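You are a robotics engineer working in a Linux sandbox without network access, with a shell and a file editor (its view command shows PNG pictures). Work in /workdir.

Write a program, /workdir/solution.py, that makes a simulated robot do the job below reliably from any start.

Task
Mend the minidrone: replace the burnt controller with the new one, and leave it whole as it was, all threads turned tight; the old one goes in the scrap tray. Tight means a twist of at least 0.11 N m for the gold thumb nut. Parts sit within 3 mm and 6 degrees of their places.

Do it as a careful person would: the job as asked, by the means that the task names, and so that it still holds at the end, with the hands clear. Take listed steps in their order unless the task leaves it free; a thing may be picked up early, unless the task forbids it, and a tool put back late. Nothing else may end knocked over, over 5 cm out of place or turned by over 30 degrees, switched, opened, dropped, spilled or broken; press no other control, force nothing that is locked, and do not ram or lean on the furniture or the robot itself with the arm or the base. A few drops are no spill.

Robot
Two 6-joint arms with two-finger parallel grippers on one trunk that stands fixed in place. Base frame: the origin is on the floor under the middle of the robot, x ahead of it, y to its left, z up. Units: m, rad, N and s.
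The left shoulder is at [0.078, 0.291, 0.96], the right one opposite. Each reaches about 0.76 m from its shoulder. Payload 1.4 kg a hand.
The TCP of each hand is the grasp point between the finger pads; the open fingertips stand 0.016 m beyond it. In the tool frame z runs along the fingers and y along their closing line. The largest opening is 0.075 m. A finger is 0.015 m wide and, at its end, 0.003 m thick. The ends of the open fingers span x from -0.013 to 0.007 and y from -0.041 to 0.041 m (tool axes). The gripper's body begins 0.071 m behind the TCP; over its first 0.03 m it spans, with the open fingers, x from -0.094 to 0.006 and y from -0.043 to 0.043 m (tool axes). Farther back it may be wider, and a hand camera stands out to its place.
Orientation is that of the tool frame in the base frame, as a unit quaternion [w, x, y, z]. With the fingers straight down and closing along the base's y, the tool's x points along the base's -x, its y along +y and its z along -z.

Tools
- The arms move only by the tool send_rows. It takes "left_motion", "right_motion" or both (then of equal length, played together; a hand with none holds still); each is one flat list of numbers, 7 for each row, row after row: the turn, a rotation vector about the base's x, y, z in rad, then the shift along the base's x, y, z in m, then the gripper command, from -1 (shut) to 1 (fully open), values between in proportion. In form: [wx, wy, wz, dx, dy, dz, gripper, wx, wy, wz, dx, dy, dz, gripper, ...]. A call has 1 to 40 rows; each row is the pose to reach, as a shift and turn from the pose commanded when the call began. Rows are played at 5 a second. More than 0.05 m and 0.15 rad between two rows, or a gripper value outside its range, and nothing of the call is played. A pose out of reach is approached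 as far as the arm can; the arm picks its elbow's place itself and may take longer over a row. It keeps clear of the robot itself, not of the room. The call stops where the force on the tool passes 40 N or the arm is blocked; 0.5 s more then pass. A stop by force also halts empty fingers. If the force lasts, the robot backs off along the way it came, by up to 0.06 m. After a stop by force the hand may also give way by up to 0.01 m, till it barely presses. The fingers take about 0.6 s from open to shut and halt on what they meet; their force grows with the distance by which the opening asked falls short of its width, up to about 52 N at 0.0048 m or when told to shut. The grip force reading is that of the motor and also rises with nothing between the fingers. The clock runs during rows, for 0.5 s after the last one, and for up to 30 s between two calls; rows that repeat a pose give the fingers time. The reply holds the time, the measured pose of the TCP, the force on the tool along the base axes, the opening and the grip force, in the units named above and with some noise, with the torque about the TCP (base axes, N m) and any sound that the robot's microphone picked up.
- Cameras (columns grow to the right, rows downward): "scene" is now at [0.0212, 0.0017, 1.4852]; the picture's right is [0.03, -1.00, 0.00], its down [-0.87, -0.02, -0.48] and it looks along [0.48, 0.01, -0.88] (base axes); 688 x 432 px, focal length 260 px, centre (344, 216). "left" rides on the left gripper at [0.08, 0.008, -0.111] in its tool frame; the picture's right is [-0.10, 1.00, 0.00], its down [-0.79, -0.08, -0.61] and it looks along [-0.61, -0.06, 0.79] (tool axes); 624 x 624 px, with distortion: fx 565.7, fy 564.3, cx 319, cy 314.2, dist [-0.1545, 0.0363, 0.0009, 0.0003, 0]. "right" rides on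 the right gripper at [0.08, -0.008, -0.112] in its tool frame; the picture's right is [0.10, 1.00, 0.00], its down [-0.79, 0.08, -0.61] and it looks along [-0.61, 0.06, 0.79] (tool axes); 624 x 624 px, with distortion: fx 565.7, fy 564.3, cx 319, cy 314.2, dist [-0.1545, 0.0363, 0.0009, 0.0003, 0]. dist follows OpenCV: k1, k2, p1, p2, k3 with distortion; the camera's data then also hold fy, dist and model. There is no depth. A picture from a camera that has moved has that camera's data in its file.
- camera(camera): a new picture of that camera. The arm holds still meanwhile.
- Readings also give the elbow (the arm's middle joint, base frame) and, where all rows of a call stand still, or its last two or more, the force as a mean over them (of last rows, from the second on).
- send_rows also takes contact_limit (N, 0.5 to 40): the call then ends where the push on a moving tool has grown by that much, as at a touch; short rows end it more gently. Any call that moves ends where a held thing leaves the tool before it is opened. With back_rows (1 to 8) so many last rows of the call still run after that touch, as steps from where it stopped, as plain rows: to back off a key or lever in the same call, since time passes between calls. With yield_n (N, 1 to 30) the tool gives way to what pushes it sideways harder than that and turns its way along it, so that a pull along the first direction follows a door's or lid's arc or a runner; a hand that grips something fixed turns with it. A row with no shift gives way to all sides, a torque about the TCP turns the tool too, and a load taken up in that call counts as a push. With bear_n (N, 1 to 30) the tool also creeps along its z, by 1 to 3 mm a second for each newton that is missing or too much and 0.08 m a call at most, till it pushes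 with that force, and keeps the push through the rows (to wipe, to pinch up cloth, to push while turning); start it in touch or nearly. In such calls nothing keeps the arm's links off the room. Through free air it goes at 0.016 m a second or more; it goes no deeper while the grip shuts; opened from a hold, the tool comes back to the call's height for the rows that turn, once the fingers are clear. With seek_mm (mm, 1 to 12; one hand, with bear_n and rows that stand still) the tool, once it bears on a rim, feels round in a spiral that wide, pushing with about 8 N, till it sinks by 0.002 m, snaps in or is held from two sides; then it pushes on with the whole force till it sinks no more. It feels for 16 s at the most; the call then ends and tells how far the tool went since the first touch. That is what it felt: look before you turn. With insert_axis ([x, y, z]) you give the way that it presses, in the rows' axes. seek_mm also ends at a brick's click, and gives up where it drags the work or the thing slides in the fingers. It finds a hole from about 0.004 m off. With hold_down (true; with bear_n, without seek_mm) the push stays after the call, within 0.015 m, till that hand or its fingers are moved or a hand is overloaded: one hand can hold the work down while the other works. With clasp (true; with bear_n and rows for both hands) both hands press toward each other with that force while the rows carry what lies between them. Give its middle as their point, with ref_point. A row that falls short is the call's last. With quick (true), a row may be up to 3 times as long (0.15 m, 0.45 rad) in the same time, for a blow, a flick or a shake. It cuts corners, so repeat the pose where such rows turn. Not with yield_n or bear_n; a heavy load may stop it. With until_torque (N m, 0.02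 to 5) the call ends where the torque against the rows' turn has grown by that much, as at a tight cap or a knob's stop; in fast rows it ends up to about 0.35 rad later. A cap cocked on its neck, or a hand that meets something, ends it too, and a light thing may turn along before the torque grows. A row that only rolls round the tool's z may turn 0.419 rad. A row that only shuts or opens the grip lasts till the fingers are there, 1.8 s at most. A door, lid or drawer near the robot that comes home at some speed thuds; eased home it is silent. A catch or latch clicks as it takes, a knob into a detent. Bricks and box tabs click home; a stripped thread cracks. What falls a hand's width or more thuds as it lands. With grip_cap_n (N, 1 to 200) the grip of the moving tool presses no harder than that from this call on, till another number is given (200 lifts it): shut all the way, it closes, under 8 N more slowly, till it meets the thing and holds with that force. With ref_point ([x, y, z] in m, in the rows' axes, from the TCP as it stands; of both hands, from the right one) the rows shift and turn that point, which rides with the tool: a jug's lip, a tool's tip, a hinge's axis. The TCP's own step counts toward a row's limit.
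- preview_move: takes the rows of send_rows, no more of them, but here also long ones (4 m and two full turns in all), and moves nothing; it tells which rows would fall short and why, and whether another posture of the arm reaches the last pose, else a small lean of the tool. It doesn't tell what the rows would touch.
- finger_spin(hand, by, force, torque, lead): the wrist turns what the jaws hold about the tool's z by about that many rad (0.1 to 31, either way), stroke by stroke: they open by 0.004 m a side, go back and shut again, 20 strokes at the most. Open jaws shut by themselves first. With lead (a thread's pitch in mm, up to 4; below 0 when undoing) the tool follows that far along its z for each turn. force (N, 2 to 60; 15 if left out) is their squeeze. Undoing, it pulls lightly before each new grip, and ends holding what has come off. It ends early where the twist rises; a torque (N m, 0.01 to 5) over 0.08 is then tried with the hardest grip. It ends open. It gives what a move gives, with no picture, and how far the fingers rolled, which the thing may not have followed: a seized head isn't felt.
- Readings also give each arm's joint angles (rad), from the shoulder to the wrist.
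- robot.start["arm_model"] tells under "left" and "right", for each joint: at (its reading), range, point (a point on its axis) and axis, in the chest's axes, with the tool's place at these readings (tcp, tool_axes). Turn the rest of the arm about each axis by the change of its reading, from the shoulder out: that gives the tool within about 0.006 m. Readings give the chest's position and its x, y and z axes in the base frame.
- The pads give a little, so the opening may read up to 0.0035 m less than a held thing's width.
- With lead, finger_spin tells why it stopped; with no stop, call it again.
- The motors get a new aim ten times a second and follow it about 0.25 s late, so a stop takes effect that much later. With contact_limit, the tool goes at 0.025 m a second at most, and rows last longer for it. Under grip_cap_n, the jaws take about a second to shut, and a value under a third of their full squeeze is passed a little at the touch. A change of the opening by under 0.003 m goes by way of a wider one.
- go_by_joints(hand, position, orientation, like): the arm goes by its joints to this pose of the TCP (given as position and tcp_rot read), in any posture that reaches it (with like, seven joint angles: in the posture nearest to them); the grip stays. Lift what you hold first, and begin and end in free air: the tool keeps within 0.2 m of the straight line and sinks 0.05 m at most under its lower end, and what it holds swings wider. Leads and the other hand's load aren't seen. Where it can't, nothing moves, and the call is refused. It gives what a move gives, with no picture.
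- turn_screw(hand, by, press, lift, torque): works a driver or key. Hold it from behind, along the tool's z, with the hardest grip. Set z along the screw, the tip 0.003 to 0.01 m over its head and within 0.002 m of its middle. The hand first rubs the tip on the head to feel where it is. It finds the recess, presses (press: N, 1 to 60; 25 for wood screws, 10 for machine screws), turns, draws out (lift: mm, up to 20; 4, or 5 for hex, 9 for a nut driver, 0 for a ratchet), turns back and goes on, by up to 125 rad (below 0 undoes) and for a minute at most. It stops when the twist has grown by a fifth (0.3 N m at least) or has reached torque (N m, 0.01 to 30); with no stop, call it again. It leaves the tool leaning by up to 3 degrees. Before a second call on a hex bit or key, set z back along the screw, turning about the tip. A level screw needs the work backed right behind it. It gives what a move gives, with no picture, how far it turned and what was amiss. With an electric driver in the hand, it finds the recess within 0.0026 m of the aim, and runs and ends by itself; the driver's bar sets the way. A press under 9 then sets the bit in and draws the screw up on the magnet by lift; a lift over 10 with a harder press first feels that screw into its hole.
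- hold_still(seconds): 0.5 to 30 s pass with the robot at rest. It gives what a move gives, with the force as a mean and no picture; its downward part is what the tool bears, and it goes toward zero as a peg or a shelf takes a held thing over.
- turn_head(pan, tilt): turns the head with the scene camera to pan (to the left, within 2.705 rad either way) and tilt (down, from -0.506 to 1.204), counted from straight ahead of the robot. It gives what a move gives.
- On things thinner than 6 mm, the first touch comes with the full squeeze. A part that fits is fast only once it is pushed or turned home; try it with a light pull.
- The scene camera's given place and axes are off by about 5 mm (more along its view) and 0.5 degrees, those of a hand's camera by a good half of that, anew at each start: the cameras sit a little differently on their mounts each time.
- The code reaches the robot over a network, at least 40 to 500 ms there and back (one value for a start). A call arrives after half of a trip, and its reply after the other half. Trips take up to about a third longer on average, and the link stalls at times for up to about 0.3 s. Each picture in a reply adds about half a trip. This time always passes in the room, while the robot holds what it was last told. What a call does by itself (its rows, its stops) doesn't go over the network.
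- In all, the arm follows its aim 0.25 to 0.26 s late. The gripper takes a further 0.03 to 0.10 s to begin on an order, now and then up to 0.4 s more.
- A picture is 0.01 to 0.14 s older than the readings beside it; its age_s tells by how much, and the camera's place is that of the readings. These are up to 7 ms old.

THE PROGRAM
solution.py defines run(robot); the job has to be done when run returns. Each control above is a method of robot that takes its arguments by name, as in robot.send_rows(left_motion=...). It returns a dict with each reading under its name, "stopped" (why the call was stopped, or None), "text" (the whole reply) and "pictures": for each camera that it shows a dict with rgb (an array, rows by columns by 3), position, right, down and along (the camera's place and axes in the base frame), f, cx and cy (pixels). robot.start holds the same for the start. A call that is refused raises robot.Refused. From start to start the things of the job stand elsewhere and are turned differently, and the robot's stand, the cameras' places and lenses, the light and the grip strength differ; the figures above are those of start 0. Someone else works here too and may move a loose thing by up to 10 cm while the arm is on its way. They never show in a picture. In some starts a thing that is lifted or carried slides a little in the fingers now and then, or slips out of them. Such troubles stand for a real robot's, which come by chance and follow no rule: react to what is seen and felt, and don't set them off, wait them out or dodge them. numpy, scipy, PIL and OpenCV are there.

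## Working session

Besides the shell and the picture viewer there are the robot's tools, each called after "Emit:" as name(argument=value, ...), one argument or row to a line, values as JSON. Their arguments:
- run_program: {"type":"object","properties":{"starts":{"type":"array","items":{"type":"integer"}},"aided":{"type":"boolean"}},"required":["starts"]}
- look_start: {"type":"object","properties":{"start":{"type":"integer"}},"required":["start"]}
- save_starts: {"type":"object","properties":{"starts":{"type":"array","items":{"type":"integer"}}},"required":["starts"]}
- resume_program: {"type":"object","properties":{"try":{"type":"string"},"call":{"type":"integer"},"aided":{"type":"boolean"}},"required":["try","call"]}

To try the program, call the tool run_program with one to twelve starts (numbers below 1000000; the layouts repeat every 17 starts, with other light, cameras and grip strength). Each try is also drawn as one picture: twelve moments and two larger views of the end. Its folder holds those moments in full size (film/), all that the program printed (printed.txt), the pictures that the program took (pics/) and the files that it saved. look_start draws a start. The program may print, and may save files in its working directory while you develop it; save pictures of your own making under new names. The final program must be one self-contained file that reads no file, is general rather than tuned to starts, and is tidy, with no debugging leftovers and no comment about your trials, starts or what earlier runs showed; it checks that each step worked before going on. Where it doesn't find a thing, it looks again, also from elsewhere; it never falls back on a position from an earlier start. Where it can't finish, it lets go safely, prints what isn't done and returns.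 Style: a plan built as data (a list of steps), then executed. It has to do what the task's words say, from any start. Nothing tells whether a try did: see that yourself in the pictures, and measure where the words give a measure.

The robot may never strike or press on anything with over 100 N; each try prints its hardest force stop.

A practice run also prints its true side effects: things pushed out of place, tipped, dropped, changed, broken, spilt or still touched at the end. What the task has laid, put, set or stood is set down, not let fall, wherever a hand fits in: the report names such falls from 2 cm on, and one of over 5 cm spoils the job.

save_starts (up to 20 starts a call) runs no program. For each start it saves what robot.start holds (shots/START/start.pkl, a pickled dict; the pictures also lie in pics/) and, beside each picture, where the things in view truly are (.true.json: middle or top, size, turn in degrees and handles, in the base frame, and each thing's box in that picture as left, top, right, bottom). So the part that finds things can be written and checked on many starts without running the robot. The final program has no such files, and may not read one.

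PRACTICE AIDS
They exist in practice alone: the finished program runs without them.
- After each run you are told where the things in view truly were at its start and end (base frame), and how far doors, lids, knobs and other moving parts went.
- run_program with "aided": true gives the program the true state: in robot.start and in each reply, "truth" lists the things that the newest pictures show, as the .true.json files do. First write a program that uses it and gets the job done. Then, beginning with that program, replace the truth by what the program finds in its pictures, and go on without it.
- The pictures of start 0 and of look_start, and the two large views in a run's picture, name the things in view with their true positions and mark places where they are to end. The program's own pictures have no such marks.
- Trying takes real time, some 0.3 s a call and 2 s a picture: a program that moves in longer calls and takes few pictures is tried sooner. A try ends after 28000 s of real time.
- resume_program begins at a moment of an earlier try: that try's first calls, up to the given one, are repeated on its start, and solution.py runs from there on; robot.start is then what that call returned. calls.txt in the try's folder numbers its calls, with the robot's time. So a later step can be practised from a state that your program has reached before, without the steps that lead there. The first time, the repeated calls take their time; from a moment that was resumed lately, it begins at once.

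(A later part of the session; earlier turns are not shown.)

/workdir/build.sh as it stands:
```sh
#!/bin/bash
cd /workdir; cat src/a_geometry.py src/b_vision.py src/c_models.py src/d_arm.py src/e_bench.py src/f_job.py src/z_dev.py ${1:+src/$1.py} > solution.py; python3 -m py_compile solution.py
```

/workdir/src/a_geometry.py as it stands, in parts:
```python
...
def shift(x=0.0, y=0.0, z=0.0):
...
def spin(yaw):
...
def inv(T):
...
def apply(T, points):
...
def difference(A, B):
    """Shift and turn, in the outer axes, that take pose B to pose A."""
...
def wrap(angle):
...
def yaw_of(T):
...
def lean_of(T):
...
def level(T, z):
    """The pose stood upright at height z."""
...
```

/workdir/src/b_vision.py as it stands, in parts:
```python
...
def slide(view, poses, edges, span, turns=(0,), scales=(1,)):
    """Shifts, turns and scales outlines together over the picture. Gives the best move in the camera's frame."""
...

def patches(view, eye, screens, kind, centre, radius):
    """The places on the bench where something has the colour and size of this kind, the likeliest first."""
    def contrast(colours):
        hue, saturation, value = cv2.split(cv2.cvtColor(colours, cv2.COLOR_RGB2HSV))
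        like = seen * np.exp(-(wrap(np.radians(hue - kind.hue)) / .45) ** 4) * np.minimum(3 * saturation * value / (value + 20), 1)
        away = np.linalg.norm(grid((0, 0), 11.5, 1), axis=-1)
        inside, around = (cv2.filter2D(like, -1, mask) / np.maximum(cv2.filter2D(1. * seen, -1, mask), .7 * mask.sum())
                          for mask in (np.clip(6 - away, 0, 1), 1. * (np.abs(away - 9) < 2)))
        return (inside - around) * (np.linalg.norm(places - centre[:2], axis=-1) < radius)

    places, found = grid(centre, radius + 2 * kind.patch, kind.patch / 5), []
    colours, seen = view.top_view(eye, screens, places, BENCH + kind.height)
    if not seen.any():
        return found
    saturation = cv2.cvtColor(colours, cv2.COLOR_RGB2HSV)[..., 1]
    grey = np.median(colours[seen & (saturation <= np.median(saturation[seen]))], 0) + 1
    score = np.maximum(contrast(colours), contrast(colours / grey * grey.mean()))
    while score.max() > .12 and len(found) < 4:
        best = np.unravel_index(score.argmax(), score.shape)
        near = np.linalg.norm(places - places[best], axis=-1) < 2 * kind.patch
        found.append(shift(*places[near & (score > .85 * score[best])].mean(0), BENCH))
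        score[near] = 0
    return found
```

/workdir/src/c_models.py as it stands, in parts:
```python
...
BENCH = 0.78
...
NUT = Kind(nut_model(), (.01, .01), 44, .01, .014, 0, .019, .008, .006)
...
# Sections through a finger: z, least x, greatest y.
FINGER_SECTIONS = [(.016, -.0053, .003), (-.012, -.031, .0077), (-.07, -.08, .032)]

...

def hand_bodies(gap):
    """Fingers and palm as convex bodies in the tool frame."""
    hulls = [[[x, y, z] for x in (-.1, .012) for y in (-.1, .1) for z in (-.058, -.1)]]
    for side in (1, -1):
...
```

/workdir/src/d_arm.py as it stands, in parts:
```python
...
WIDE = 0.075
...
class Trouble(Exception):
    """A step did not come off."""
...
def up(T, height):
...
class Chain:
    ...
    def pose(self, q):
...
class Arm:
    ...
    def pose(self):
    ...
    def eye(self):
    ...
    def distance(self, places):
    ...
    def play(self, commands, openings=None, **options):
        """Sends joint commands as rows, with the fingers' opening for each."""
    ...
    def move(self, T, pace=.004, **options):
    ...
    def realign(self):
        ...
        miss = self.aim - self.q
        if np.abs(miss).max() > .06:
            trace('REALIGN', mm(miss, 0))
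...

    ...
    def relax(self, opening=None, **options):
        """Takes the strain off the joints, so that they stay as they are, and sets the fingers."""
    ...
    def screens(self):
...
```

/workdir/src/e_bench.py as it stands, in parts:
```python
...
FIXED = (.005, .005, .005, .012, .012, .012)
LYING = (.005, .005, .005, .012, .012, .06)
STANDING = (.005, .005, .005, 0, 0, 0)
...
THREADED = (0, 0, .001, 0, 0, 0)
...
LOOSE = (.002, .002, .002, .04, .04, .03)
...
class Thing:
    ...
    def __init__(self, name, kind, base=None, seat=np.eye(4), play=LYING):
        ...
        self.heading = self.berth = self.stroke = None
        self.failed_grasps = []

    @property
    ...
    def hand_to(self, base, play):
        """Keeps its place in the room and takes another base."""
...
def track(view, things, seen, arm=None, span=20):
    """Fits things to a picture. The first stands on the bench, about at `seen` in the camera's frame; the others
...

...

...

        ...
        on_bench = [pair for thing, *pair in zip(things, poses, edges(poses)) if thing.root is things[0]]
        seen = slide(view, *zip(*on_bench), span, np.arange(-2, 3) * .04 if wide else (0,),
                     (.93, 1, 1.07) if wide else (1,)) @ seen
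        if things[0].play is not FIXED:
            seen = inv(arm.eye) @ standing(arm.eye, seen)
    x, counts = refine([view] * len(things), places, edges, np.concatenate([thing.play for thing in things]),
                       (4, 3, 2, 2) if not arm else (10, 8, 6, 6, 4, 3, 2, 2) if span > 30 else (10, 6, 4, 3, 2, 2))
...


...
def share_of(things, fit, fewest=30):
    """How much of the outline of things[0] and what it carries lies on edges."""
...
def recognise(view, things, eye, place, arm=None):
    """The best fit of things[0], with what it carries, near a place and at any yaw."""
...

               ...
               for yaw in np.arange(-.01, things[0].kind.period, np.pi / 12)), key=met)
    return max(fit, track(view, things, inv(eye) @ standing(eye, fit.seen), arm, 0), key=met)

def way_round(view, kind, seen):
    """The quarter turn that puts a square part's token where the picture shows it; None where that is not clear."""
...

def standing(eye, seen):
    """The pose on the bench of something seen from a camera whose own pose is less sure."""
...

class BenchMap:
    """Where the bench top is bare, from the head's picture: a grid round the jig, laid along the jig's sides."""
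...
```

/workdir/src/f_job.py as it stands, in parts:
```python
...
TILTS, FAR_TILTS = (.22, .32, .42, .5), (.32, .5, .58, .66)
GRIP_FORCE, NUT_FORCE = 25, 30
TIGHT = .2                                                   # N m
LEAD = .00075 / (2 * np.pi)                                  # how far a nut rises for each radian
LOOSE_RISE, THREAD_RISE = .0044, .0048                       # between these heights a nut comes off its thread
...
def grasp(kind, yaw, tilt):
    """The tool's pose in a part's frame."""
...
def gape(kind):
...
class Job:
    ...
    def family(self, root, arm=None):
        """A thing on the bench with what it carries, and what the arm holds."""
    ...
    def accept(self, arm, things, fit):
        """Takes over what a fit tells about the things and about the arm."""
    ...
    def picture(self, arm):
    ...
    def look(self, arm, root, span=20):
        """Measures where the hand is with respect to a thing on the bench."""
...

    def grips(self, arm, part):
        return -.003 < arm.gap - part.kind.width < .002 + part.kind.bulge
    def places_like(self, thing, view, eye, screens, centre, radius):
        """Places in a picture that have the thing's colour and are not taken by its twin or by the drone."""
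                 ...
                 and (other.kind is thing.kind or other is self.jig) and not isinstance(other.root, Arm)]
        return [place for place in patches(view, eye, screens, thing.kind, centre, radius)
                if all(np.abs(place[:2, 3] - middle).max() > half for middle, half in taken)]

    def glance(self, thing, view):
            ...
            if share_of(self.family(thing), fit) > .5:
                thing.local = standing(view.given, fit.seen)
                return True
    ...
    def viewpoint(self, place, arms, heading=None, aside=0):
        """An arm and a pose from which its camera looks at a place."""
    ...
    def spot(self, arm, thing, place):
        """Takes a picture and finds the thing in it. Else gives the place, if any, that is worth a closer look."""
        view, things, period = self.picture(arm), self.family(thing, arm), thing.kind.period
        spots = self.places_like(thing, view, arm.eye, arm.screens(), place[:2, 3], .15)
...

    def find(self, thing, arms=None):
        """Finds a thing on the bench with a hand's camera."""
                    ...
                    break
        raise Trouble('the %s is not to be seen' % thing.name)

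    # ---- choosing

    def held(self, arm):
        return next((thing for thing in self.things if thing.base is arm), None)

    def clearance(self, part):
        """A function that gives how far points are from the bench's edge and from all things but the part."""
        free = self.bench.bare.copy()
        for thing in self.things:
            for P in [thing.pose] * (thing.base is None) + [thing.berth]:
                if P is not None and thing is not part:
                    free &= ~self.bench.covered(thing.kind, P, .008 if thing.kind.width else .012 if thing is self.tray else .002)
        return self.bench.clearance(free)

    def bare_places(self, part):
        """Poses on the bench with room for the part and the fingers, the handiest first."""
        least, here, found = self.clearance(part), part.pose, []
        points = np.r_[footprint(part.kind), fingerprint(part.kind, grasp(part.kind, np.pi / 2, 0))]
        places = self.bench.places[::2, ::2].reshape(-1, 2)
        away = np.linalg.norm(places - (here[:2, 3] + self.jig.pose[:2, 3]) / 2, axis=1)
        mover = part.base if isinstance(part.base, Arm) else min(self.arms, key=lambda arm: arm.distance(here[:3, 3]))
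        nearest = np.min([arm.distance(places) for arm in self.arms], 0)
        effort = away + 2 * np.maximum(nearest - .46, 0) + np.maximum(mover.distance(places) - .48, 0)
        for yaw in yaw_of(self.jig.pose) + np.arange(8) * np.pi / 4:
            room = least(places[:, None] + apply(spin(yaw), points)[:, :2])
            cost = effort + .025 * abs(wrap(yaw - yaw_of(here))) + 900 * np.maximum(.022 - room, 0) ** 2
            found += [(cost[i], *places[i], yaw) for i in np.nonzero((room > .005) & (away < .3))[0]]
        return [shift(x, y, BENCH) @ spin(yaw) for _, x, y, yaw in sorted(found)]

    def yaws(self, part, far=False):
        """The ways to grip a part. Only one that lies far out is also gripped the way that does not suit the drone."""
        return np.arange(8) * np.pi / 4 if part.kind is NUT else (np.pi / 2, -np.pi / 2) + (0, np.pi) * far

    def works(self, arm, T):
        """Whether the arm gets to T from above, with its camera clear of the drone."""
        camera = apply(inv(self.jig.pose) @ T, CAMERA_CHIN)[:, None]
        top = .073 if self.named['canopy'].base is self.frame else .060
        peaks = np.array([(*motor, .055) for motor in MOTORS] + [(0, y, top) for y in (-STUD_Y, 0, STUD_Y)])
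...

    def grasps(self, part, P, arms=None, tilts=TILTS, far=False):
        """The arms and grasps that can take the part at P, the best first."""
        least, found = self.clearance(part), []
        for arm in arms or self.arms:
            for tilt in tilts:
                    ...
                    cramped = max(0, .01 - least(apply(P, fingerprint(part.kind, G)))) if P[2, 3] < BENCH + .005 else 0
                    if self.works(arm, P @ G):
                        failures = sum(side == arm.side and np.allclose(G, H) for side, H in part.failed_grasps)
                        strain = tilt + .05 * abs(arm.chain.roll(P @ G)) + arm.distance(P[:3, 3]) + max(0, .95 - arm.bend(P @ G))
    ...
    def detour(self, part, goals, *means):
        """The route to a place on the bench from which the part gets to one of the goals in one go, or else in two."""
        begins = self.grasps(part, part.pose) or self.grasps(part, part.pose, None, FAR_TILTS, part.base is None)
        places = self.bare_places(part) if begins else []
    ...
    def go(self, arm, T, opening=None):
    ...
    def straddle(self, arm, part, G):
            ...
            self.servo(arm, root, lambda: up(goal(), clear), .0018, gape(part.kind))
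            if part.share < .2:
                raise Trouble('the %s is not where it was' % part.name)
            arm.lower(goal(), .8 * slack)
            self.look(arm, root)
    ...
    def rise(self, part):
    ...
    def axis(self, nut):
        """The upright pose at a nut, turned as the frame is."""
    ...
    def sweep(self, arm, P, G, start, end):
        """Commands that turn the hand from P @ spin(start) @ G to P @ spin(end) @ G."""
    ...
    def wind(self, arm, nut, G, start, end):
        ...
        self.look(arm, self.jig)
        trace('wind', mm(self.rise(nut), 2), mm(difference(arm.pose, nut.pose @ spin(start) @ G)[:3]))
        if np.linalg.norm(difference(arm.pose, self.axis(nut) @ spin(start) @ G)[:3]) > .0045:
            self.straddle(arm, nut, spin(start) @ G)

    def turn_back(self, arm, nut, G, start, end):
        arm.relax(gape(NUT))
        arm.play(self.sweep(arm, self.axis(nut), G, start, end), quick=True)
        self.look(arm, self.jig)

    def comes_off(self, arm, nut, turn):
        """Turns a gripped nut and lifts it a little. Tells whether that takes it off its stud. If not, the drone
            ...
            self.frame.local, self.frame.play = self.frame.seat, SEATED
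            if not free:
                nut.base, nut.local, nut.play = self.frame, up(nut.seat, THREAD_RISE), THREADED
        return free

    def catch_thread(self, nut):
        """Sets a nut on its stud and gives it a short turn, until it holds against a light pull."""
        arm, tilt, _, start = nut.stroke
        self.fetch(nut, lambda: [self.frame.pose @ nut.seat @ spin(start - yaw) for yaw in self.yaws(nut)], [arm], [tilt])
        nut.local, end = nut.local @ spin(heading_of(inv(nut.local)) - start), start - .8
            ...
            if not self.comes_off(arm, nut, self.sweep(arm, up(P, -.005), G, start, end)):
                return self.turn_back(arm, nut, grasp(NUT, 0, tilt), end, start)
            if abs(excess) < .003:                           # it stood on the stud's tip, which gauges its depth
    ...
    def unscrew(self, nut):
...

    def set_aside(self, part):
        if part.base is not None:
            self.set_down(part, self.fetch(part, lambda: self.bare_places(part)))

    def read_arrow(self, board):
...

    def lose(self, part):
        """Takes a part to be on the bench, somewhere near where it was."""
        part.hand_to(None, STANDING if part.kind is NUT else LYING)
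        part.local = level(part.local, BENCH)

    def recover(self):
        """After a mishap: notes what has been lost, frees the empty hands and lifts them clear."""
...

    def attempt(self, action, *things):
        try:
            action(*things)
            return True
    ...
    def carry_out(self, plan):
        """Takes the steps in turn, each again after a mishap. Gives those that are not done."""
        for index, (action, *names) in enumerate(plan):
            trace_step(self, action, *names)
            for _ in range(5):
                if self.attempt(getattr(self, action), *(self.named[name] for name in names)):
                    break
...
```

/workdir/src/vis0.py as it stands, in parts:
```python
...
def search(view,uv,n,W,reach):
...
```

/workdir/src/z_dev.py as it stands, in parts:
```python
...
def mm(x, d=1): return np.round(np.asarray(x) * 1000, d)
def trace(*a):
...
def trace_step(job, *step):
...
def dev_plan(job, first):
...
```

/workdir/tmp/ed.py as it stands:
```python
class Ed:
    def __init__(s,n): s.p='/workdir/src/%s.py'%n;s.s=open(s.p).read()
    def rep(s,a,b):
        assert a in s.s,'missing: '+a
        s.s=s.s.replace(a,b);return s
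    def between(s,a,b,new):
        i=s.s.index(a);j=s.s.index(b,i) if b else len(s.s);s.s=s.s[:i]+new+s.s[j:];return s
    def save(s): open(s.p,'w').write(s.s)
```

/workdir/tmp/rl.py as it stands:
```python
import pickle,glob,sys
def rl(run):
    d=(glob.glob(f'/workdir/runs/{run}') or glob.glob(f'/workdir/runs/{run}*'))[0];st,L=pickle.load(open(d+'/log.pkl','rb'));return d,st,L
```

```bash
cd /workdir && python3 - <<'E'
import sys; sys.path.insert(0,'tmp')
from ed import Ed
e=Ed('b_vision')
e.rep('''def patches(view, eye, screens, kind, centre, radius):
    """The places on the bench where something has the colour and size of this kind, the likeliest first."""''',
'''def patches(view, eye, screens, kind, centre, radius, floor):
    """The places on a level floor where something has the colour and size of this kind, the likeliest first."""''')
e.rep("places, BENCH + kind.height)","places, floor + kind.height)").rep(".mean(0), BENCH))",".mean(0), floor))").save()

e=Ed('e_bench')
e.rep("        self.failed_grasps = []\n","        self.failed_grasps, self.dropped = [], False\n")
e.rep('''        seen = slide(view, *zip(*on_bench), span, np.arange(-2, 3) * .04 if wide else (0,),
                     (.93, 1, 1.07) if wide else (1,)) @ seen
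        if things[0].play is not FIXED:
            seen = inv(arm.eye) @ standing(arm.eye, seen)
''','''        floor = (arm.eye @ seen)[2, 3]
        seen = slide(view, *zip(*on_bench), span, np.arange(-2, 3) * .04 if wide else (0,),
                     (.93, 1, 1.07) if wide else (1,)) @ seen
        if things[0].play is not FIXED:
            seen = inv(arm.eye) @ standing(arm.eye, seen, floor)
''')
e.rep("inv(eye) @ standing(eye, fit.seen), arm, 0)","inv(eye) @ standing(eye, fit.seen, place[2, 3]), arm, 0)")
e.between("def standing(eye, seen):","class BenchMap",'''def right_way(view, thing, eye, seen):
    """Of the poses that look alike, the one that a thing's token tells, if it has one, or else the nearest to its last."""
    turned, period = wrap(yaw_of(thing.pose) - yaw_of(eye @ seen)), thing.kind.period
    turn = spin(np.round(turned / period) * period if period else turned)
    turn = way_round(view, thing.kind, seen) if thing.kind.token else turn
    return None if turn is None else seen @ turn


def standing(eye, seen, floor):
    """The pose on a level floor of something seen from a camera whose own pose is less sure."""
    P = eye @ seen
    ray = P[:3, 3] - eye[:3, 3]
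    return shift(*(P[:3, 3] + ray * (floor - P[2, 3]) / ray[2])) @ spin(yaw_of(P))


''').save()

e=Ed('d_arm').rep("np.abs(miss).max() > .06","np.abs(miss).max() > .08").save()

e=Ed('c_models')
e.rep('''def hand_bodies(gap):''','''def finger_points(gap):
    """Points all over the lower half of the fingers."""
    heights = np.linspace(-.04, .016, 15)
    backs, outs = (np.interp(-heights, -FINGER_SECTIONS[:, 0], FINGER_SECTIONS[:, column]) for column in (1, 2))
    return [(x, side * (gap / 2 + y), z) for z, back, out in zip(heights, backs, outs)
            for x in np.linspace(back, .006, 7) for y in (0, out) for side in (-1, 1)]


def hand_bodies(gap):''')
e.rep("FINGER_SECTIONS = [(.016, -.0053, .003), (-.012, -.031, .0077), (-.07, -.08, .032)]","FINGER_SECTIONS = np.array([(.016, -.0053, .003), (-.012, -.031, .0077), (-.07, -.08, .032)])").save()

e=Ed('f_job')
e.rep("TIGHT = .2                                                   # N m","TIGHT = .24                                                  # N m")
e.rep("thing.kind, centre, radius)\n","thing.kind, centre, radius, BENCH)\n")
e.rep("standing(view.given, fit.seen)","standing(view.given, fit.seen, BENCH)")
e.between("        view, things, period = self.picture(arm)","    def find(self",'''        view, things = self.picture(arm), self.family(thing, arm)
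        spots = self.places_like(thing, view, arm.eye, arm.screens(), place[:2, 3], .15)
        for spot in [None] + spots:
            if spot is None:
                fit = track(view, things, inv(arm.eye) @ thing.pose, arm, 130 if thing is self.jig else 60)
            else:
                fit = recognise(view, things, arm.eye, spot @ spin(yaw_of(thing.pose)), arm)
            seen = right_way(view, thing, arm.eye, fit.seen)
            trace('find', thing.name, spot is not None and mm(spot[:2, 3] - place[:2, 3]), round(share_of(things, fit), 2))
            if seen is not None and share_of(things, fit) > thing.kind.sure + .05:
                self.accept(arm, things, fit._replace(seen=seen))
                return True, None
        return False, spots[0] if spots else None

''')
e.rep('''        raise Trouble('the %s is not to be seen' % thing.name)

''','''        raise Trouble('the %s is not to be seen' % thing.name)

    def spot_on_drone(self, arm, part):
        """Takes a picture and tells whether it shows a dropped part on the drone or its jig."""
        view, seat = self.look(arm, self.jig, 60), self.frame.pose @ part.seat
        twins = [other.pose for other in self.things if other.kind is part.kind and other is not part]
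        fits = [recognise(view, [part], arm.eye, place, arm)
                for floor in (BENCH + .008, BENCH + .027, seat[2, 3], seat[2, 3] + part.kind.rise)
                for place in patches(view, arm.eye, arm.screens(), part.kind, self.jig.pose[:2, 3], .125, floor)[:3]]
        for fit in sorted(fits, key=lambda fit: -fit.counts[0, 0]):
            seen = right_way(view, part, arm.eye, fit.seen)
            trace('on drone', fit.counts[0], seen is not None, mm((inv(self.frame.pose) @ arm.eye @ fit.seen)[:3, 3]), lean_of(arm.eye @ fit.seen))
            if seen is not None and share_of([part], fit, 45) > part.kind.sure + .15 and all(
                    np.linalg.norm(difference(arm.eye @ seen, twin)[:2]) > .015 for twin in twins):
                part.local = arm.eye @ seen
                part.hand_to(self.jig, part.play)
                if part.kind is NUT and np.linalg.norm(difference(part.pose, seat)[:3] * [1, 1, .3]) < .004:
                    part.base, part.local, part.play = self.frame, up(part.seat, self.rise(part)), THREADED
                return True
        return False

    def look_for(self, part):
        """Finds a dropped part: on the drone, if it fell near there, or else on the bench."""
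        near = np.linalg.norm(difference(part.pose, self.jig.pose)[:2]) < .13
        arms = sorted(self.arms, key=lambda arm: arm.distance(part.pose[:3, 3]))
        for turn in (0, .9, -.9) if near else ():
            arm, T = self.viewpoint(self.jig.pose, arms, None, turn)
            self.go(arm, T, WIDE)
            if self.spot_on_drone(arm, part):
                break
        else:
            part.play = STANDING if part.kind is NUT else LYING
            self.find(part)
        part.dropped = False

''')
e.rep("if self.named['canopy'].base is self.frame else","if self.named['canopy'].root is self.jig else")
e.rep('''    def grasps(self, part, P, arms=None''','''    def fouls(self, part, T):
        """Whether the open fingers, coming down to T round a part, meet the drone or its jig."""
        fingers = apply(T, finger_points(gape(part.kind)))
        return any((apply(inv(thing.pose), fingers) @ piece.planes[:-1, :3].T + piece.planes[:-1, 3] < 0).all(1).any()
                   for thing in self.family(self.jig) if thing is not part for piece in thing.kind.model)

    def grasps(self, part, P, arms=None''')
e.rep('''        least, found = self.clearance(part), []
        for arm in arms or self.arms:''','''        least, found, astray = self.clearance(part), [], part.base is self.jig and np.allclose(P, part.pose)
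        for arm in arms or self.arms:''')
e.rep("                    if self.works(arm, P @ G):\n                        failures","                    if self.works(arm, P @ G) and not (astray and self.fouls(part, P @ G)):\n                        failures")
e.rep("self.grasps(part, part.pose, None, FAR_TILTS, part.base is None)","self.grasps(part, part.pose, None, FAR_TILTS, part.base is not self.frame)")
e.rep('''            if part.share < .2:
                raise Trouble('the %s is not where it was' % part.name)
            arm.lower''','''            self.check_place(part)
            arm.lower''')
e.rep('''    def grips(self, arm, part):''','''    def check_place(self, part):
        if part.share < part.kind.sure - .06:
            self.lose(part)
            raise Trouble('the %s is not where it was' % part.name)

    def grips(self, arm, part):''')
e.rep('''        trace('wind', mm(self.rise(nut), 2), mm(difference(arm.pose, nut.pose @ spin(start) @ G)[:3]))
''','''        trace('wind', mm(self.rise(nut), 2), mm(difference(arm.pose, nut.pose @ spin(start) @ G)[:3]))
        self.check_place(nut)
''')
e.rep('''        arm.play(self.sweep(arm, self.axis(nut), G, start, end), quick=True)
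        self.look(arm, self.jig)
''','''        arm.play(self.sweep(arm, self.axis(nut), G, start, end), quick=True)
        self.look(arm, self.jig)
        self.check_place(nut)
''')
e.rep('''            if not free:
                nut.base, nut.local, nut.play = self.frame, up(nut.seat, THREAD_RISE), THREADED
        return free
''','''            if gain <= .002:
                nut.base, nut.local, nut.play = self.frame, up(nut.seat, THREAD_RISE), THREADED
        return nut.base is arm
''')
e.rep('''        arm, tilt, _, start = nut.stroke
''','''        arm, tilt, least, most = nut.stroke
        start = min(most, (least + most) / 2 + .4)
''')
e.rep("return self.turn_back(arm, nut, grasp(NUT, 0, tilt), end, start)","return self.turn_back(arm, nut, grasp(NUT, 0, tilt), end, most)")
e.rep('''    def set_aside(self, part):
        if part.base is not None:''','''    def set_aside(self, part):
        if part.play is THREADED:
            self.unscrew(part)
        if part.base is not None:''')
e.between("    def lose(self, part):","    def recover",'''    def lose(self, part):
        """Takes a part to have dropped, somewhere near where it was."""
        part.hand_to(None, STANDING if part.kind is NUT else LOOSE)
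        part.local, part.dropped = level(part.local, BENCH), True

''')
e.rep('''    def attempt(self, action, *things):
        try:
            action(*things)''','''    def take_step(self, action, *names):
        for part in self.things:
            if part.dropped:
                self.look_for(part)
        getattr(self, action)(*(self.named[name] for name in names))

    def attempt(self, action, *arguments):
        try:
            action(*arguments)''')
e.rep('''        for index, (action, *names) in enumerate(plan):
            trace_step(self, action, *names)
            for _ in range(5):
                if self.attempt(getattr(self, action), *(self.named[name] for name in names)):''','''        for index, step in enumerate(plan):
            trace_step(self, *step)
            for _ in range(8):
                if self.attempt(self.take_step, *step):''')
e.save()
E
./build.sh; python3 - <<'E'
# least share of the target part in the looks of straddle/wind/turn_back
import re,glob,numpy as np,collections
S=collections.defaultdict(list)
for f in sorted(glob.glob('/workdir/runs/029_*/trace.txt')+glob.glob('/workdir/runs/03[012]_*/trace.txt')):
    L=open(f).read().split('\n');part=None
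    for i,l in enumerate(L):
        if '=====' in l: part=' '.join(l.split('=====')[1].split()[1:])[:3]
        if re.search(r' (lowered|wind) ',l):
            prev=[x for x in L[max(0,i-3):i] if ' look ' in x]
            if prev:
                m=re.search(part+r':(\d+)/(\d+)',prev[-1].split('look')[1][4:])
                if m: S[part].append((round(int(m.group(1))/max(1,int(m.group(2))),2),f[14:25],l.split()[1]))
for k,v in S.items():
    v=[x for x in sorted(v) if not (x[1]=='032_start38' and int(x[2][2:])>525)]; print(k,len(v),v[:5])
E
```

```text
fir 552 [(0.44, '029_start4/', 'n=440'), (0.44, '029_start6/', 'n=389'), (0.46, '029_start7/', 'n=354'), (0.53, '029_start4/', 'n=422'), (0.53, '029_start4/', 'n=436')]
sec 490 [(0.5, '031_start18', 'n=85'), (0.5, '031_start18', 'n=89'), (0.51, '031_start18', 'n=73'), (0.51, '031_start18', 'n=77'), (0.57, '031_start18', 'n=81')]
can 44 [(0.53, '031_start20', 'n=307'), (0.53, '032_start18', 'n=389'), (0.65, '029_start4/', 'n=368'), (0.65, '029_start6/', 'n=318'), (0.65, '031_start28', 'n=273')]
fli 67 [(0.34, '029_start6/', 'n=165'), (0.34, '029_start6/', 'n=169'), (0.41, '029_start12', 'n=225'), (0.52, '031_start20', 'n=272'), (0.52, '031_start20', 'n=276')]
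bur 29 [(0.35, '029_start6/', 'n=204'), (0.74, '032_start21', 'n=278'), (0.79, '031_start18', 'n=169'), (0.79, '031_start18', 'n=173'), (0.82, '029_start4/', 'n=232')]
new 41 [(0.41, '029_start6/', 'n=261'), (0.54, '031_start26', 'n=233'), (0.54, '031_start26', 'n=237'), (0.56, '031_start26', 'n=217'), (0.61, '029_start4/', 'n=261')]
```

```bash
cd /workdir && ./build.sh && cat tmp/resume.py && python3 tmp/resume.py 032_start38 530 0
```

```text
exec(open('/workdir/tmp/rl.py').read());import base64,zlib
d,st,L=rl(sys.argv[1]);n=int(sys.argv[2])
e=[e for e in L if e.get('n')==n and 'state' in e][-1];bench=st.pop('bench')
e['state']['index']+=int(sys.argv[3]) if len(sys.argv)>3 else 0
if e['kind']=='look':
    exec(open('/workdir/tmp/lib.py').read());a=e['state']['arms'][e['side']];pass
open('/workdir/solution.py','a').write('\nRESUME = %r\n'%base64.b64encode(zlib.compress(pickle.dumps((st,e['state'],bench,n)))))
```

Emit:
resume_program(
  try="032_start38",
  call=530,
  aided=true,
)

```text
start 38: the program ran to its end; ended at 2120 s after 568 calls; force stops 0; side effects: none; picture: runs/033_start38/film.png
truly, at the start (base frame, m): new controller middle [0.502, -0.144, 0.784], turned -99.0 degrees; purple flight board middle [0.534, 0.11, 0.82], turned -90.0 degrees; canopy plate middle [0.534, 0.11, 0.842], turned -90.0 degrees; gold thumb nut middle [0.534, 0.152, 0.844], turned -90.0 degrees; gold thumb nut middle [0.534, 0.068, 0.844], turned -90.0 degrees; burnt controller middle [0.534, 0.114, 0.811], turned -90.0 degrees; minidrone frame middle [0.534, 0.11, 0.815], turned -90.0 degrees; scrap tray middle [0.521, 0.282, 0.794], turned -90.0 degrees
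truly, at the end (base frame, m): new controller middle [0.535, 0.114, 0.811], turned -90.0 degrees; purple flight board middle [0.535, 0.11, 0.82], turned -90.0 degrees; canopy plate middle [0.535, 0.111, 0.842], turned -91.0 degrees; gold thumb nut middle [0.535, 0.068, 0.844], turned 147.0 degrees; gold thumb nut middle [0.509, 0.048, 0.798], turned -79.0 degrees; burnt controller middle [0.521, 0.282, 0.788], turned 0.0 degrees; scrap tray top [0.521, 0.282, 0.784], turned 90.0 degrees; minidrone frame middle [0.535, 0.11, 0.815], turned -90.0 degrees; orange left-turning propeller middle [0.726, -0.05, 0.783], turned -171.0 degrees; orange right-turning propeller middle [0.711, -0.192, 0.783], turned -134.0 degrees; green left-turning propeller middle [0.815, -0.141, 0.783], turned 152.0 degrees; scrap tray middle [0.521, 0.282, 0.794], turned -90.0 degrees; white parts tray middle [0.876, 0.074, 0.797], turned 92.0 degrees; beeper switch middle [0.918, -0.014, 0.854], turned to -16.0 degrees (shut -16.0, open 16.0); drone transmitter middle [0.944, -0.07, 0.799], turned 93.0 degrees; red screwdriver middle [0.851, 0.164, 0.792], turned 175.0 degrees
truly, parts that move: beeper switch turns from -16 (shut) to 16 (open) degrees: -16 at the start, -16 to -16 on the way, -16 at the end; transmitter model wheel turns from 0 (shut) to 360 (open) degrees: -0 at the start, -0 to -0 on the way, -0 at the end; roll stick turns from 0 (shut) to 22 (open) degrees: -0 at the start, -0 to -0 on the way, -0 at the end
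Trouble: the first nut is not where it was.
Trouble: the second nut is not to be seen.
Trouble: the second nut is not to be seen.
Trouble: the second nut is not to be seen.
Trouble: the second nut is not to be seen.
Trouble: the second nut is not to be seen.
Trouble: the second nut is not to be seen.
```

```bash
cd /workdir && cut -c1-200 runs/033_start38/trace.txt | head -70
```

```text
  0.0 n=530 ===== screw_on first nut
1003.5 n=532    look jig jig:63/71 fra:108/161 new:19/27 fli:46/56 can:62/109 fir:5/70 jump [-1.5  0.2  0.5]
1007.1 n=534    look jig jig:50/66 fra:91/165 new:18/28 fli:50/64 can:55/101 fir:16/70 jump [-0.4 -2.7 -0.1]
1007.1 n=534 servo [-3.3  0.2 -3.6  7.3 21.1 -1.3]
1010.5 n=536    look jig jig:50/64 fra:86/158 new:18/28 fli:45/64 can:60/101 fir:10/70 jump [-0.   0.5  0.5]
1010.5 n=536 servo [-0.6  0.8  3.1 -2.5  4.1  1.7]
1010.5 n=536 TROUBLE the first nut is not where it was check_place:992 < straddle:1242 < screw_on:1572 < take_step:1612
1010.5 n=536    truth [('gold t', [-25.0, -62.0, 18.0], -79.0, 90)]
1016.6 n=540    look jig jig:127/132 fra:115/206 new:18/25 fli:46/57 can:89/123 jump [-0.7 -1.3 -0.3]
1016.6 n=540 on drone [32.0951 70.    ] True [-35.8 -50.1  25.4] 0.0
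1016.6 n=540 on drone [28. 70.] True [-25.  -62.4   5.8] 0.0
1016.6 n=540 on drone [21.4658 70.    ] True [-54.6 -29.9  53.9] 0.0
1016.6 n=540 on drone [20.654 66.   ] True [-44.6 -25.8  57.6] 0.0
1016.6 n=540 on drone [19.0276 70.    ] True [14.9 63.5 25.6] 0.0
1016.6 n=540 on drone [18. 70.] True [-23.3  65.3  66.3] 0.0
1016.6 n=540 on drone [17.9452 70.    ] True [53.1 31.5  8.4] 0.0
1016.6 n=540 on drone [14.7594 70.    ] True [-10.1  67.1  56.2] 0.0
1016.6 n=540 on drone [12.2765 70.    ] True [-26.6  48.3   6.5] 0.0
1016.6 n=540 on drone [10.7725 70.    ] True [-44.1  47.4  52.5] 0.0
1016.6 n=540 on drone [ 9.3469 70.    ] True [-50.3  49.8  61.1] 0.0
1016.6 n=540 on drone [ 9.1175 70.    ] True [-39.7  52.7  26.8] 0.0
1020.3 n=542    look jig jig:120/134 fra:144/212 new:19/28 fli:43/51 can:81/118 jump [ 1.2  1.4 -0.3]
1020.3 n=542 on drone [32.9844 70.    ] True [-26.5 -62.2  11.1] 0.0
1020.3 n=542 on drone [27.381 70.   ] True [-31.1 -62.4  18.4] 0.0
1020.3 n=542 on drone [21.1536 70.    ] True [66.9 37.7  7.3] 0.0
1020.3 n=542 on drone [20.5329 70.    ] True [-55.7 -69.3  50.2] 0.0
1020.3 n=542 on drone [18.6131 70.    ] True [-57.4 -68.3  59.7] 0.0
1020.3 n=542 on drone [18.1398 64.    ] True [-46.4  22.4  60.8] 0.0
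1020.3 n=542 on drone [17.291 64.   ] True [-45.2  23.5  59.1] 0.0
1020.3 n=542 on drone [16.6577 70.    ] True [ 7.5  2.3 53.6] 0.0
1020.3 n=542 on drone [16.1277 70.    ] True [ 2.9 -0.2 59.1] 0.0
1020.3 n=542 on drone [15.1612 70.    ] True [33.2 19.6 27.8] 0.0
1020.3 n=542 on drone [14.398 70.   ] True [-35.  -11.6  27. ] 0.0
1020.3 n=542 on drone [14.0218 70.    ] True [-23.9  -6.8   8.2] 0.0
1025.5 n=543 REALIGN [ -11.   58. -171.  167.  -37.    8.]
1025.5 n=544    look jig jig:118/134 fra:152/188 new:18/20 fli:17/18 can:117/132 jump [-1.6  0.2 -1.4]
1025.5 n=544 on drone [59. 60.] True [-106.2   26.3    1. ] 0.0
1025.5 n=544 on drone [27.9825 70.    ] True [-25.1 -53.8   6.9] 0.0
1025.5 n=544 on drone [23. 59.] True [-98.9  40.5  21.7] 0.0
1025.5 n=544 on drone [21.7228 70.    ] True [-27.4 -31.6  27.2] 0.0
1025.5 n=544 on drone [19.9075 70.    ] True [ 25.1 -50.5   9. ] 0.0
1025.5 n=544 on drone [17.7641 70.    ] True [-30.2  -7.1  52. ] 0.0
1025.5 n=544 on drone [16.1885 46.    ] True [-86.1  65.6  58.8] 0.0
1025.5 n=544 on drone [14. 48.] True [-87.7  62.4  53.3] 0.0
1025.5 n=544 on drone [13.1759 70.    ] True [-30.6   0.8  59.2] 0.0
1025.5 n=544 on drone [10.5472 70.    ] True [-26.2  59.4  24.9] 0.0
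1025.5 n=544 on drone [10.1332 70.    ] True [-29.8  79.9  58.9] 0.0
1025.5 n=544 on drone [ 9.3666 70.    ] True [-28.5  73.8  50.2] 0.0
1030.1 n=545 REALIGN [   4.   58. -110.   76.   28.    2.]
1030.1 n=546 find first nut False 0.31
1032.6 n=548 find first nut False 0.19
1032.6 n=548 find first nut [ 107. -100.] 0.4
1035.3 n=550 find first nut False 0.35
1038.0 n=552 find first nut False 0.37
1038.0 n=552 find first nut [-75.  -21.8] 0.21
1041.0 n=554 find first nut False 0.54
1041.0 n=554    look first nut fir:37/70 jump [ 0.  -0.  -0.2]
1044.0 n=556 find first nut False 0.27
1046.2 n=558 find first nut False 0.24
1048.7 n=560 find first nut False 0.27
1051.5 n=562 find first nut False 0.39
1051.5 n=562 find first nut [-62.5 107.3] 0.15
1054.5 n=564 find first nut False 0.16
1063.3 n=567 find first nut False 0.46
1074.2 n=572 find first nut False 0.0
1074.2 n=572 find first nut [-60. 125.] 0.12
1077.2 n=574 find first nut False 0.0
1077.2 n=574 find first nut [-128.8   45. ] 0.07
1077.2 n=574 find first nut [0.8 8.8] 0.13
1077.2 n=574 find first nut [116.9  34.3] 0.15
```

```bash
cd /workdir && python3 - <<'E'
import sys; sys.path.insert(0,'tmp')
from ed import Ed
e=Ed('f_job')
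e.between("    def places_like(self","    def glance",'''    def vacant(self, thing, place):
        """Whether a place on the bench is not taken by the thing's twin or by the jig."""
        return all(np.abs((inv(other.pose) @ place)[:2, 3]).max() > other.kind.size[0] * 1.1 for other in self.things
                   if other is not thing and (other.kind is thing.kind or other is self.jig) and other.base is None)

    def places_like(self, thing, view, eye, screens, centre, radius):
        return [place for place in patches(view, eye, screens, thing.kind, centre, radius, BENCH) if self.vacant(thing, place)]

''')
e.rep("            if seen is not None and share_of(things, fit) > thing.kind.sure + .05:","            if seen is not None and share_of(things, fit) > thing.kind.sure + .05 and self.vacant(thing, arm.eye @ seen):")
e.save()
E
grep -n "places_like" src/f_job.py; grep -h "=====" runs/032_start34/trace.txt
```

```text
115:    def places_like(self, thing, view, eye, screens, centre, radius):
121:        for place in self.places_like(thing, view, view.given, [], np.array([.5, 0]), .45):
153:        yield from self.places_like(thing, view, view.given, [], last[:2, 3], .4)
159:        spots = self.places_like(thing, view, arm.eye, arm.screens(), place[:2, 3], .15)
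  0.0 n=0 ===== survey
 10.4 n=4 ===== find new controller
 22.2 n=8 ===== find scrap tray
 36.0 n=13 ===== make_room new controller
 36.0 n=13 ===== make_room canopy
 36.0 n=13 ===== make_room flight board
 36.0 n=13 ===== unscrew first nut
189.2 n=76 ===== set_aside first nut
206.4 n=88 ===== unscrew second nut
322.0 n=129 ===== set_aside second nut
340.4 n=141 ===== set_aside canopy
379.9 n=167 ===== read_arrow flight board
384.5 n=169 ===== set_aside flight board
424.4 n=195 ===== scrap burnt controller
462.9 n=219 ===== fit new controller
573.3 n=286 ===== fit flight board
639.8 n=328 ===== fit canopy
692.7 n=362 ===== screw_on first nut
871.8 n=445 ===== screw_on second nut
1039.6 n=526 ===== withdraw
```

```bash
cd /workdir && python3 - <<'E'
import sys; sys.path.insert(0,'tmp')
from ed import Ed
e=Ed('f_job')
e.rep('''        return all(np.abs((inv(other.pose) @ place)[:2, 3]).max() > other.kind.size[0] * 1.1 for other in self.things
                   if other is not thing and (other.kind is thing.kind or other is self.jig) and other.base is None)
''','''        others = [other for other in self.things if other is not thing and (other.kind is thing.kind or other is self.jig)]
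        return all(np.abs((inv(other.pose) @ place)[:2, 3]).max() > 1.1 * other.kind.size[0] for other in others)
''').save()
E
cat > src/x11.py <<'E'


DROPS = {'new controller': [(.0, .0, .0), (.006, .004, .01)], 'flight board': [(.001, 0, 0), (-.012, .008, .015)], 'canopy': [(.0, .002, .0), (.01, -.01, .01)],
         'first nut': [(0, 0, -.002)], 'second nut': [(.0015, 0, -.002)]}
def experiment(job, first):
    global MOST_TROUBLES
    MOST_TROUBLES = 20
    real = job.press
    def press(arm, goal, deepest):
        part = job.held(arm)
        if deepest == .008 and DROPS.get(part.name):
            arm.move(shift(*DROPS[part.name].pop(0)) @ arm.pose)
            arm.relax(gape(part.kind))
            raise Trouble('test drop')
        return real(arm, goal, deepest)
    job.press = press
    dev_plan(job, first)
E
./build.sh x11 && python3 tmp/resume.py 032_start34 219 0
```

```text
(no output)
```

Emit:
resume_program(
  try="032_start34",
  call=219,
  aided=true,
)

```text
start 34: the program ran to its end; ended at 1311 s after 445 calls; force stops 0; side effects: none; picture: runs/034_start34/film.png
truly, at the start (base frame, m): new controller middle [0.442, -0.155, 0.784], turned -41.0 degrees; purple flight board middle [0.484, 0.06, 0.82], turned -90.0 degrees; canopy plate middle [0.484, 0.06, 0.842], turned -90.0 degrees; gold thumb nut middle [0.484, 0.102, 0.844], turned -90.0 degrees; gold thumb nut middle [0.484, 0.018, 0.844], turned -90.0 degrees; burnt controller middle [0.484, 0.064, 0.811], turned -90.0 degrees; scrap tray top [0.471, 0.232, 0.784], turned 90.0 degrees; minidrone frame middle [0.484, 0.06, 0.815], turned -90.0 degrees; scrap tray middle [0.471, 0.232, 0.794], turned -90.0 degrees
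truly, at the end (base frame, m): new controller middle [0.485, 0.064, 0.811], turned -90.0 degrees; purple flight board middle [0.472, 0.066, 0.829], turned -91.0 degrees; canopy plate middle [0.38, -0.085, 0.79], turned -90.0 degrees; gold thumb nut middle [0.375, 0.101, 0.789], turned -1.0 degrees; gold thumb nut middle [0.378, 0.035, 0.789], turned -21.0 degrees; burnt controller middle [0.466, 0.234, 0.788], turned 0.0 degrees; scrap tray top [0.471, 0.232, 0.784], turned 90.0 degrees; scrap tray middle [0.471, 0.232, 0.794], turned -90.0 degrees; capacitor middle [0.671, -0.351, 0.79], turned -170.0 degrees; minidrone frame middle [0.484, 0.06, 0.815], turned -90.0 degrees
truly, parts that move: transmitter model wheel turns from 0 (shut) to 360 (open) degrees: -0 at the start, -0 to -0 on the way, -0 at the end; beeper switch turns from -16 (shut) to 16 (open) degrees: -16 at the start, -16 to -16 on the way, -16 at the end
Trouble: test drop.
Trouble: test drop.
Trouble: test drop.
Trouble: test drop.
Trouble: the flight board is not to be seen.
Trouble: the flight board is not to be seen.
Trouble: the flight board is not to be seen.
Trouble: the flight board is not to be seen.
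Trouble: the flight board is not to be seen.
Trouble: the flight board is not to be seen.
1311.2 n=664 UNDONE [('fit', 'flight board')]
```

```bash
cd /workdir && awk '/on drone/{c++; if(c>3) next} !/on drone/{c=0} {print}' runs/034_start34/trace.txt | grep -v -E " look |servo|lowered|press" | cut -c1-170 | head -75
```

```text
  0.0 n=219 ===== fit new controller
473.5 n=222 way round [74.  0.  2.  1.]
473.5 n=222 find new controller False 0.87
473.5 n=222 route new controller right [ -16. -144.    0.] 0.78 -0.72
485.9 n=230 straddle [-2.1  0.6 -0.5  8.   8.2  4.5]
487.6 n=231 gap 0.042
489.6 n=232 set down new controller [ -16. -144.] 0.78 room 24.0
510.6 n=247 way round [62. -0.  1.  0.]
510.6 n=247 find new controller False 0.94
510.6 n=247 route new controller left [-0. -0. 26.] -0.0 -0.79
529.8 n=256 straddle [ 0.4 -1.2  0.3 -1.  -2.6  0.1]
531.2 n=257 gap 0.042
547.3 n=266    truth [('new co', [-1.0, 4.0, 31.0], -90.0, 0), ('burnt ', [-18.0, 174.0, 8.0], 0.0, 0)]
554.6 n=270 way round [37. -4.  0. 13.]
554.6 n=270 on drone [127.8024 153.    ] True [-0.3 -0.1 26.3] 0.014
554.6 n=270 route new controller left [-0. -1. 26.] -0.0 -1.58
573.1 n=282 straddle [-0.9 -0.5  0.3  0.3 -1.5 -5.6]
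574.7 n=283 gap 0.042
592.0 n=293    truth [('new co', [4.0, 3.0, 53.0], -91.0, 0), ('burnt ', [-18.0, 174.0, 8.0], 0.0, 0)]
599.0 n=297 way round [45. -4.  6.  0.]
599.0 n=297 on drone [136. 153.] True [ 4.7 -1.  48.4] 0.013
599.0 n=297 route new controller left [-0. -1. 26.] -0.0 -1.58
617.1 n=309 straddle [  1.3  -0.7   1.1   1.8 -10.4  -1.7]
618.8 n=310 gap 0.042
644.9 n=328 offered [ 0.8 -0.3  0.4]
648.5 n=331 seated [ 0.8 -0.   0.5  6.2 -2.3 -0.7] 0.826
648.5 n=331 ===== fit flight board
653.5 n=333 way round [ 85.  -0. -85.   0.]
653.5 n=333 find flight board False 0.89
653.5 n=333 route flight board left [ 0. -0. 35.] 0.0 0.0
667.6 n=343 straddle [-1.7 -0.2 -0.9  3.1  5.9  3.4]
669.0 n=344 gap 0.039
700.9 n=361    truth [('purple', [4.0, -3.0, 53.0], -90.0, 0)]
707.9 n=365 way round [ 114.   -5. -107.    9.]
707.9 n=365 on drone [166.8422 186.    ] True [ 3.4 -2.8 48. ] 0.006
707.9 n=365 route flight board left [ 1. -0. 35.] 0.0 -1.57
722.3 n=373 straddle [-0.5  0.4 -1.2  0.  -3.3 -1.3]
723.9 n=374 gap 0.039
748.0 n=388    truth [('purple', [-12.0, 6.0, 49.0], -91.0, 28)]
754.9 n=392 way round [ 53. -28. -51.  64.]
754.9 n=392 on drone [ 43.9054 186.    ] False [-18.4  14.1  48.3] 0.022
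754.9 n=392 way round [-1. -9. 10. 31.]
754.9 n=392 on drone [ 41.6093 186.    ] True [ 16.3 -11.3   7.3] 0.031
754.9 n=392 way round [-41.  25.  53.  -6.]
754.9 n=392 on drone [ 36.9433 186.    ] True [-1.2 -2.7 36.4] 0.048
754.9 n=392 way round [ 51.  11. -42.  15.]
754.9 n=392 on drone [ 35.9812 186.    ] True [-1.2  3.  27. ] 0.014
754.9 n=392 way round [ 26. -29. -15.  30.]
754.9 n=392 on drone [ 30.3039 186.    ] False [26.3 39.3  8.4] 0.033
759.7 n=394 way round [ 30.  58.  14. -42.]
759.7 n=394 on drone [ 47.6651 186.    ] False [-14.2   5.2  47.2] 0.02
759.7 n=394 way round [ 61.   1. -57.  45.]
759.7 n=394 on drone [ 43.1297 186.    ] False [-1.  10.9 28.1] 0.048
759.7 n=394 way round [13. -3. -5. 51.]
759.7 n=394 on drone [ 40.9212 186.    ] True [-8.5  3.7 36.3] 0.029
759.7 n=394 way round [ -0. -38.   0.  71.]
759.7 n=394 on drone [ 40. 186.] True [15.  15.2  9.6] 0.025
759.7 n=394 way round [-39.  28.  41. -21.]
759.7 n=394 on drone [ 26.8692 186.    ] False [ 25.4 -40.2   7.4] 0.04
766.0 n=396 way round [ 43.  36. -18.  30.]
766.0 n=396 on drone [ 52.2391 186.    ] False [-14.8 -20.2   8.2] 0.024
766.0 n=396 way round [-45. -26.  55.  33.]
766.0 n=396 on drone [ 51.2663 186.    ] False [-13.    2.3  49.4] 0.012
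766.0 n=396 way round [ 55. -42.  -8.  55.]
766.0 n=396 on drone [ 47.6163 186.    ] False [-12.   -5.6  27.4] 0.026
766.0 n=396 way round [ 55.   2. -51.  -0.]
766.0 n=396 on drone [ 38.6109 186.    ] True [-16.7  -0.9  34.6] 0.029
766.0 n=396 way round [ 17.   0. -14.   1.]
766.0 n=396 on drone [ 31.2313 186.    ] False [ -2.9 -41.   35. ] 0.044
766.0 n=396 way round [10.  4. -8.  6.]
766.0 n=396 on drone [ 31.0615 186.    ] False [ 4.7 29.7  7.4] 0.03
766.0 n=396 way round [ 3. -6. -2.  8.]
766.0 n=396 on drone [ 30.6896 186.    ] False [  2.6 -54.5   8. ] 0.024
766.0 n=396 way round [ 17.  -6. -10.  10.]
766.0 n=396 on drone [ 30.4699 186.    ] False [-5.7 48.4 35.5] 0.025
```

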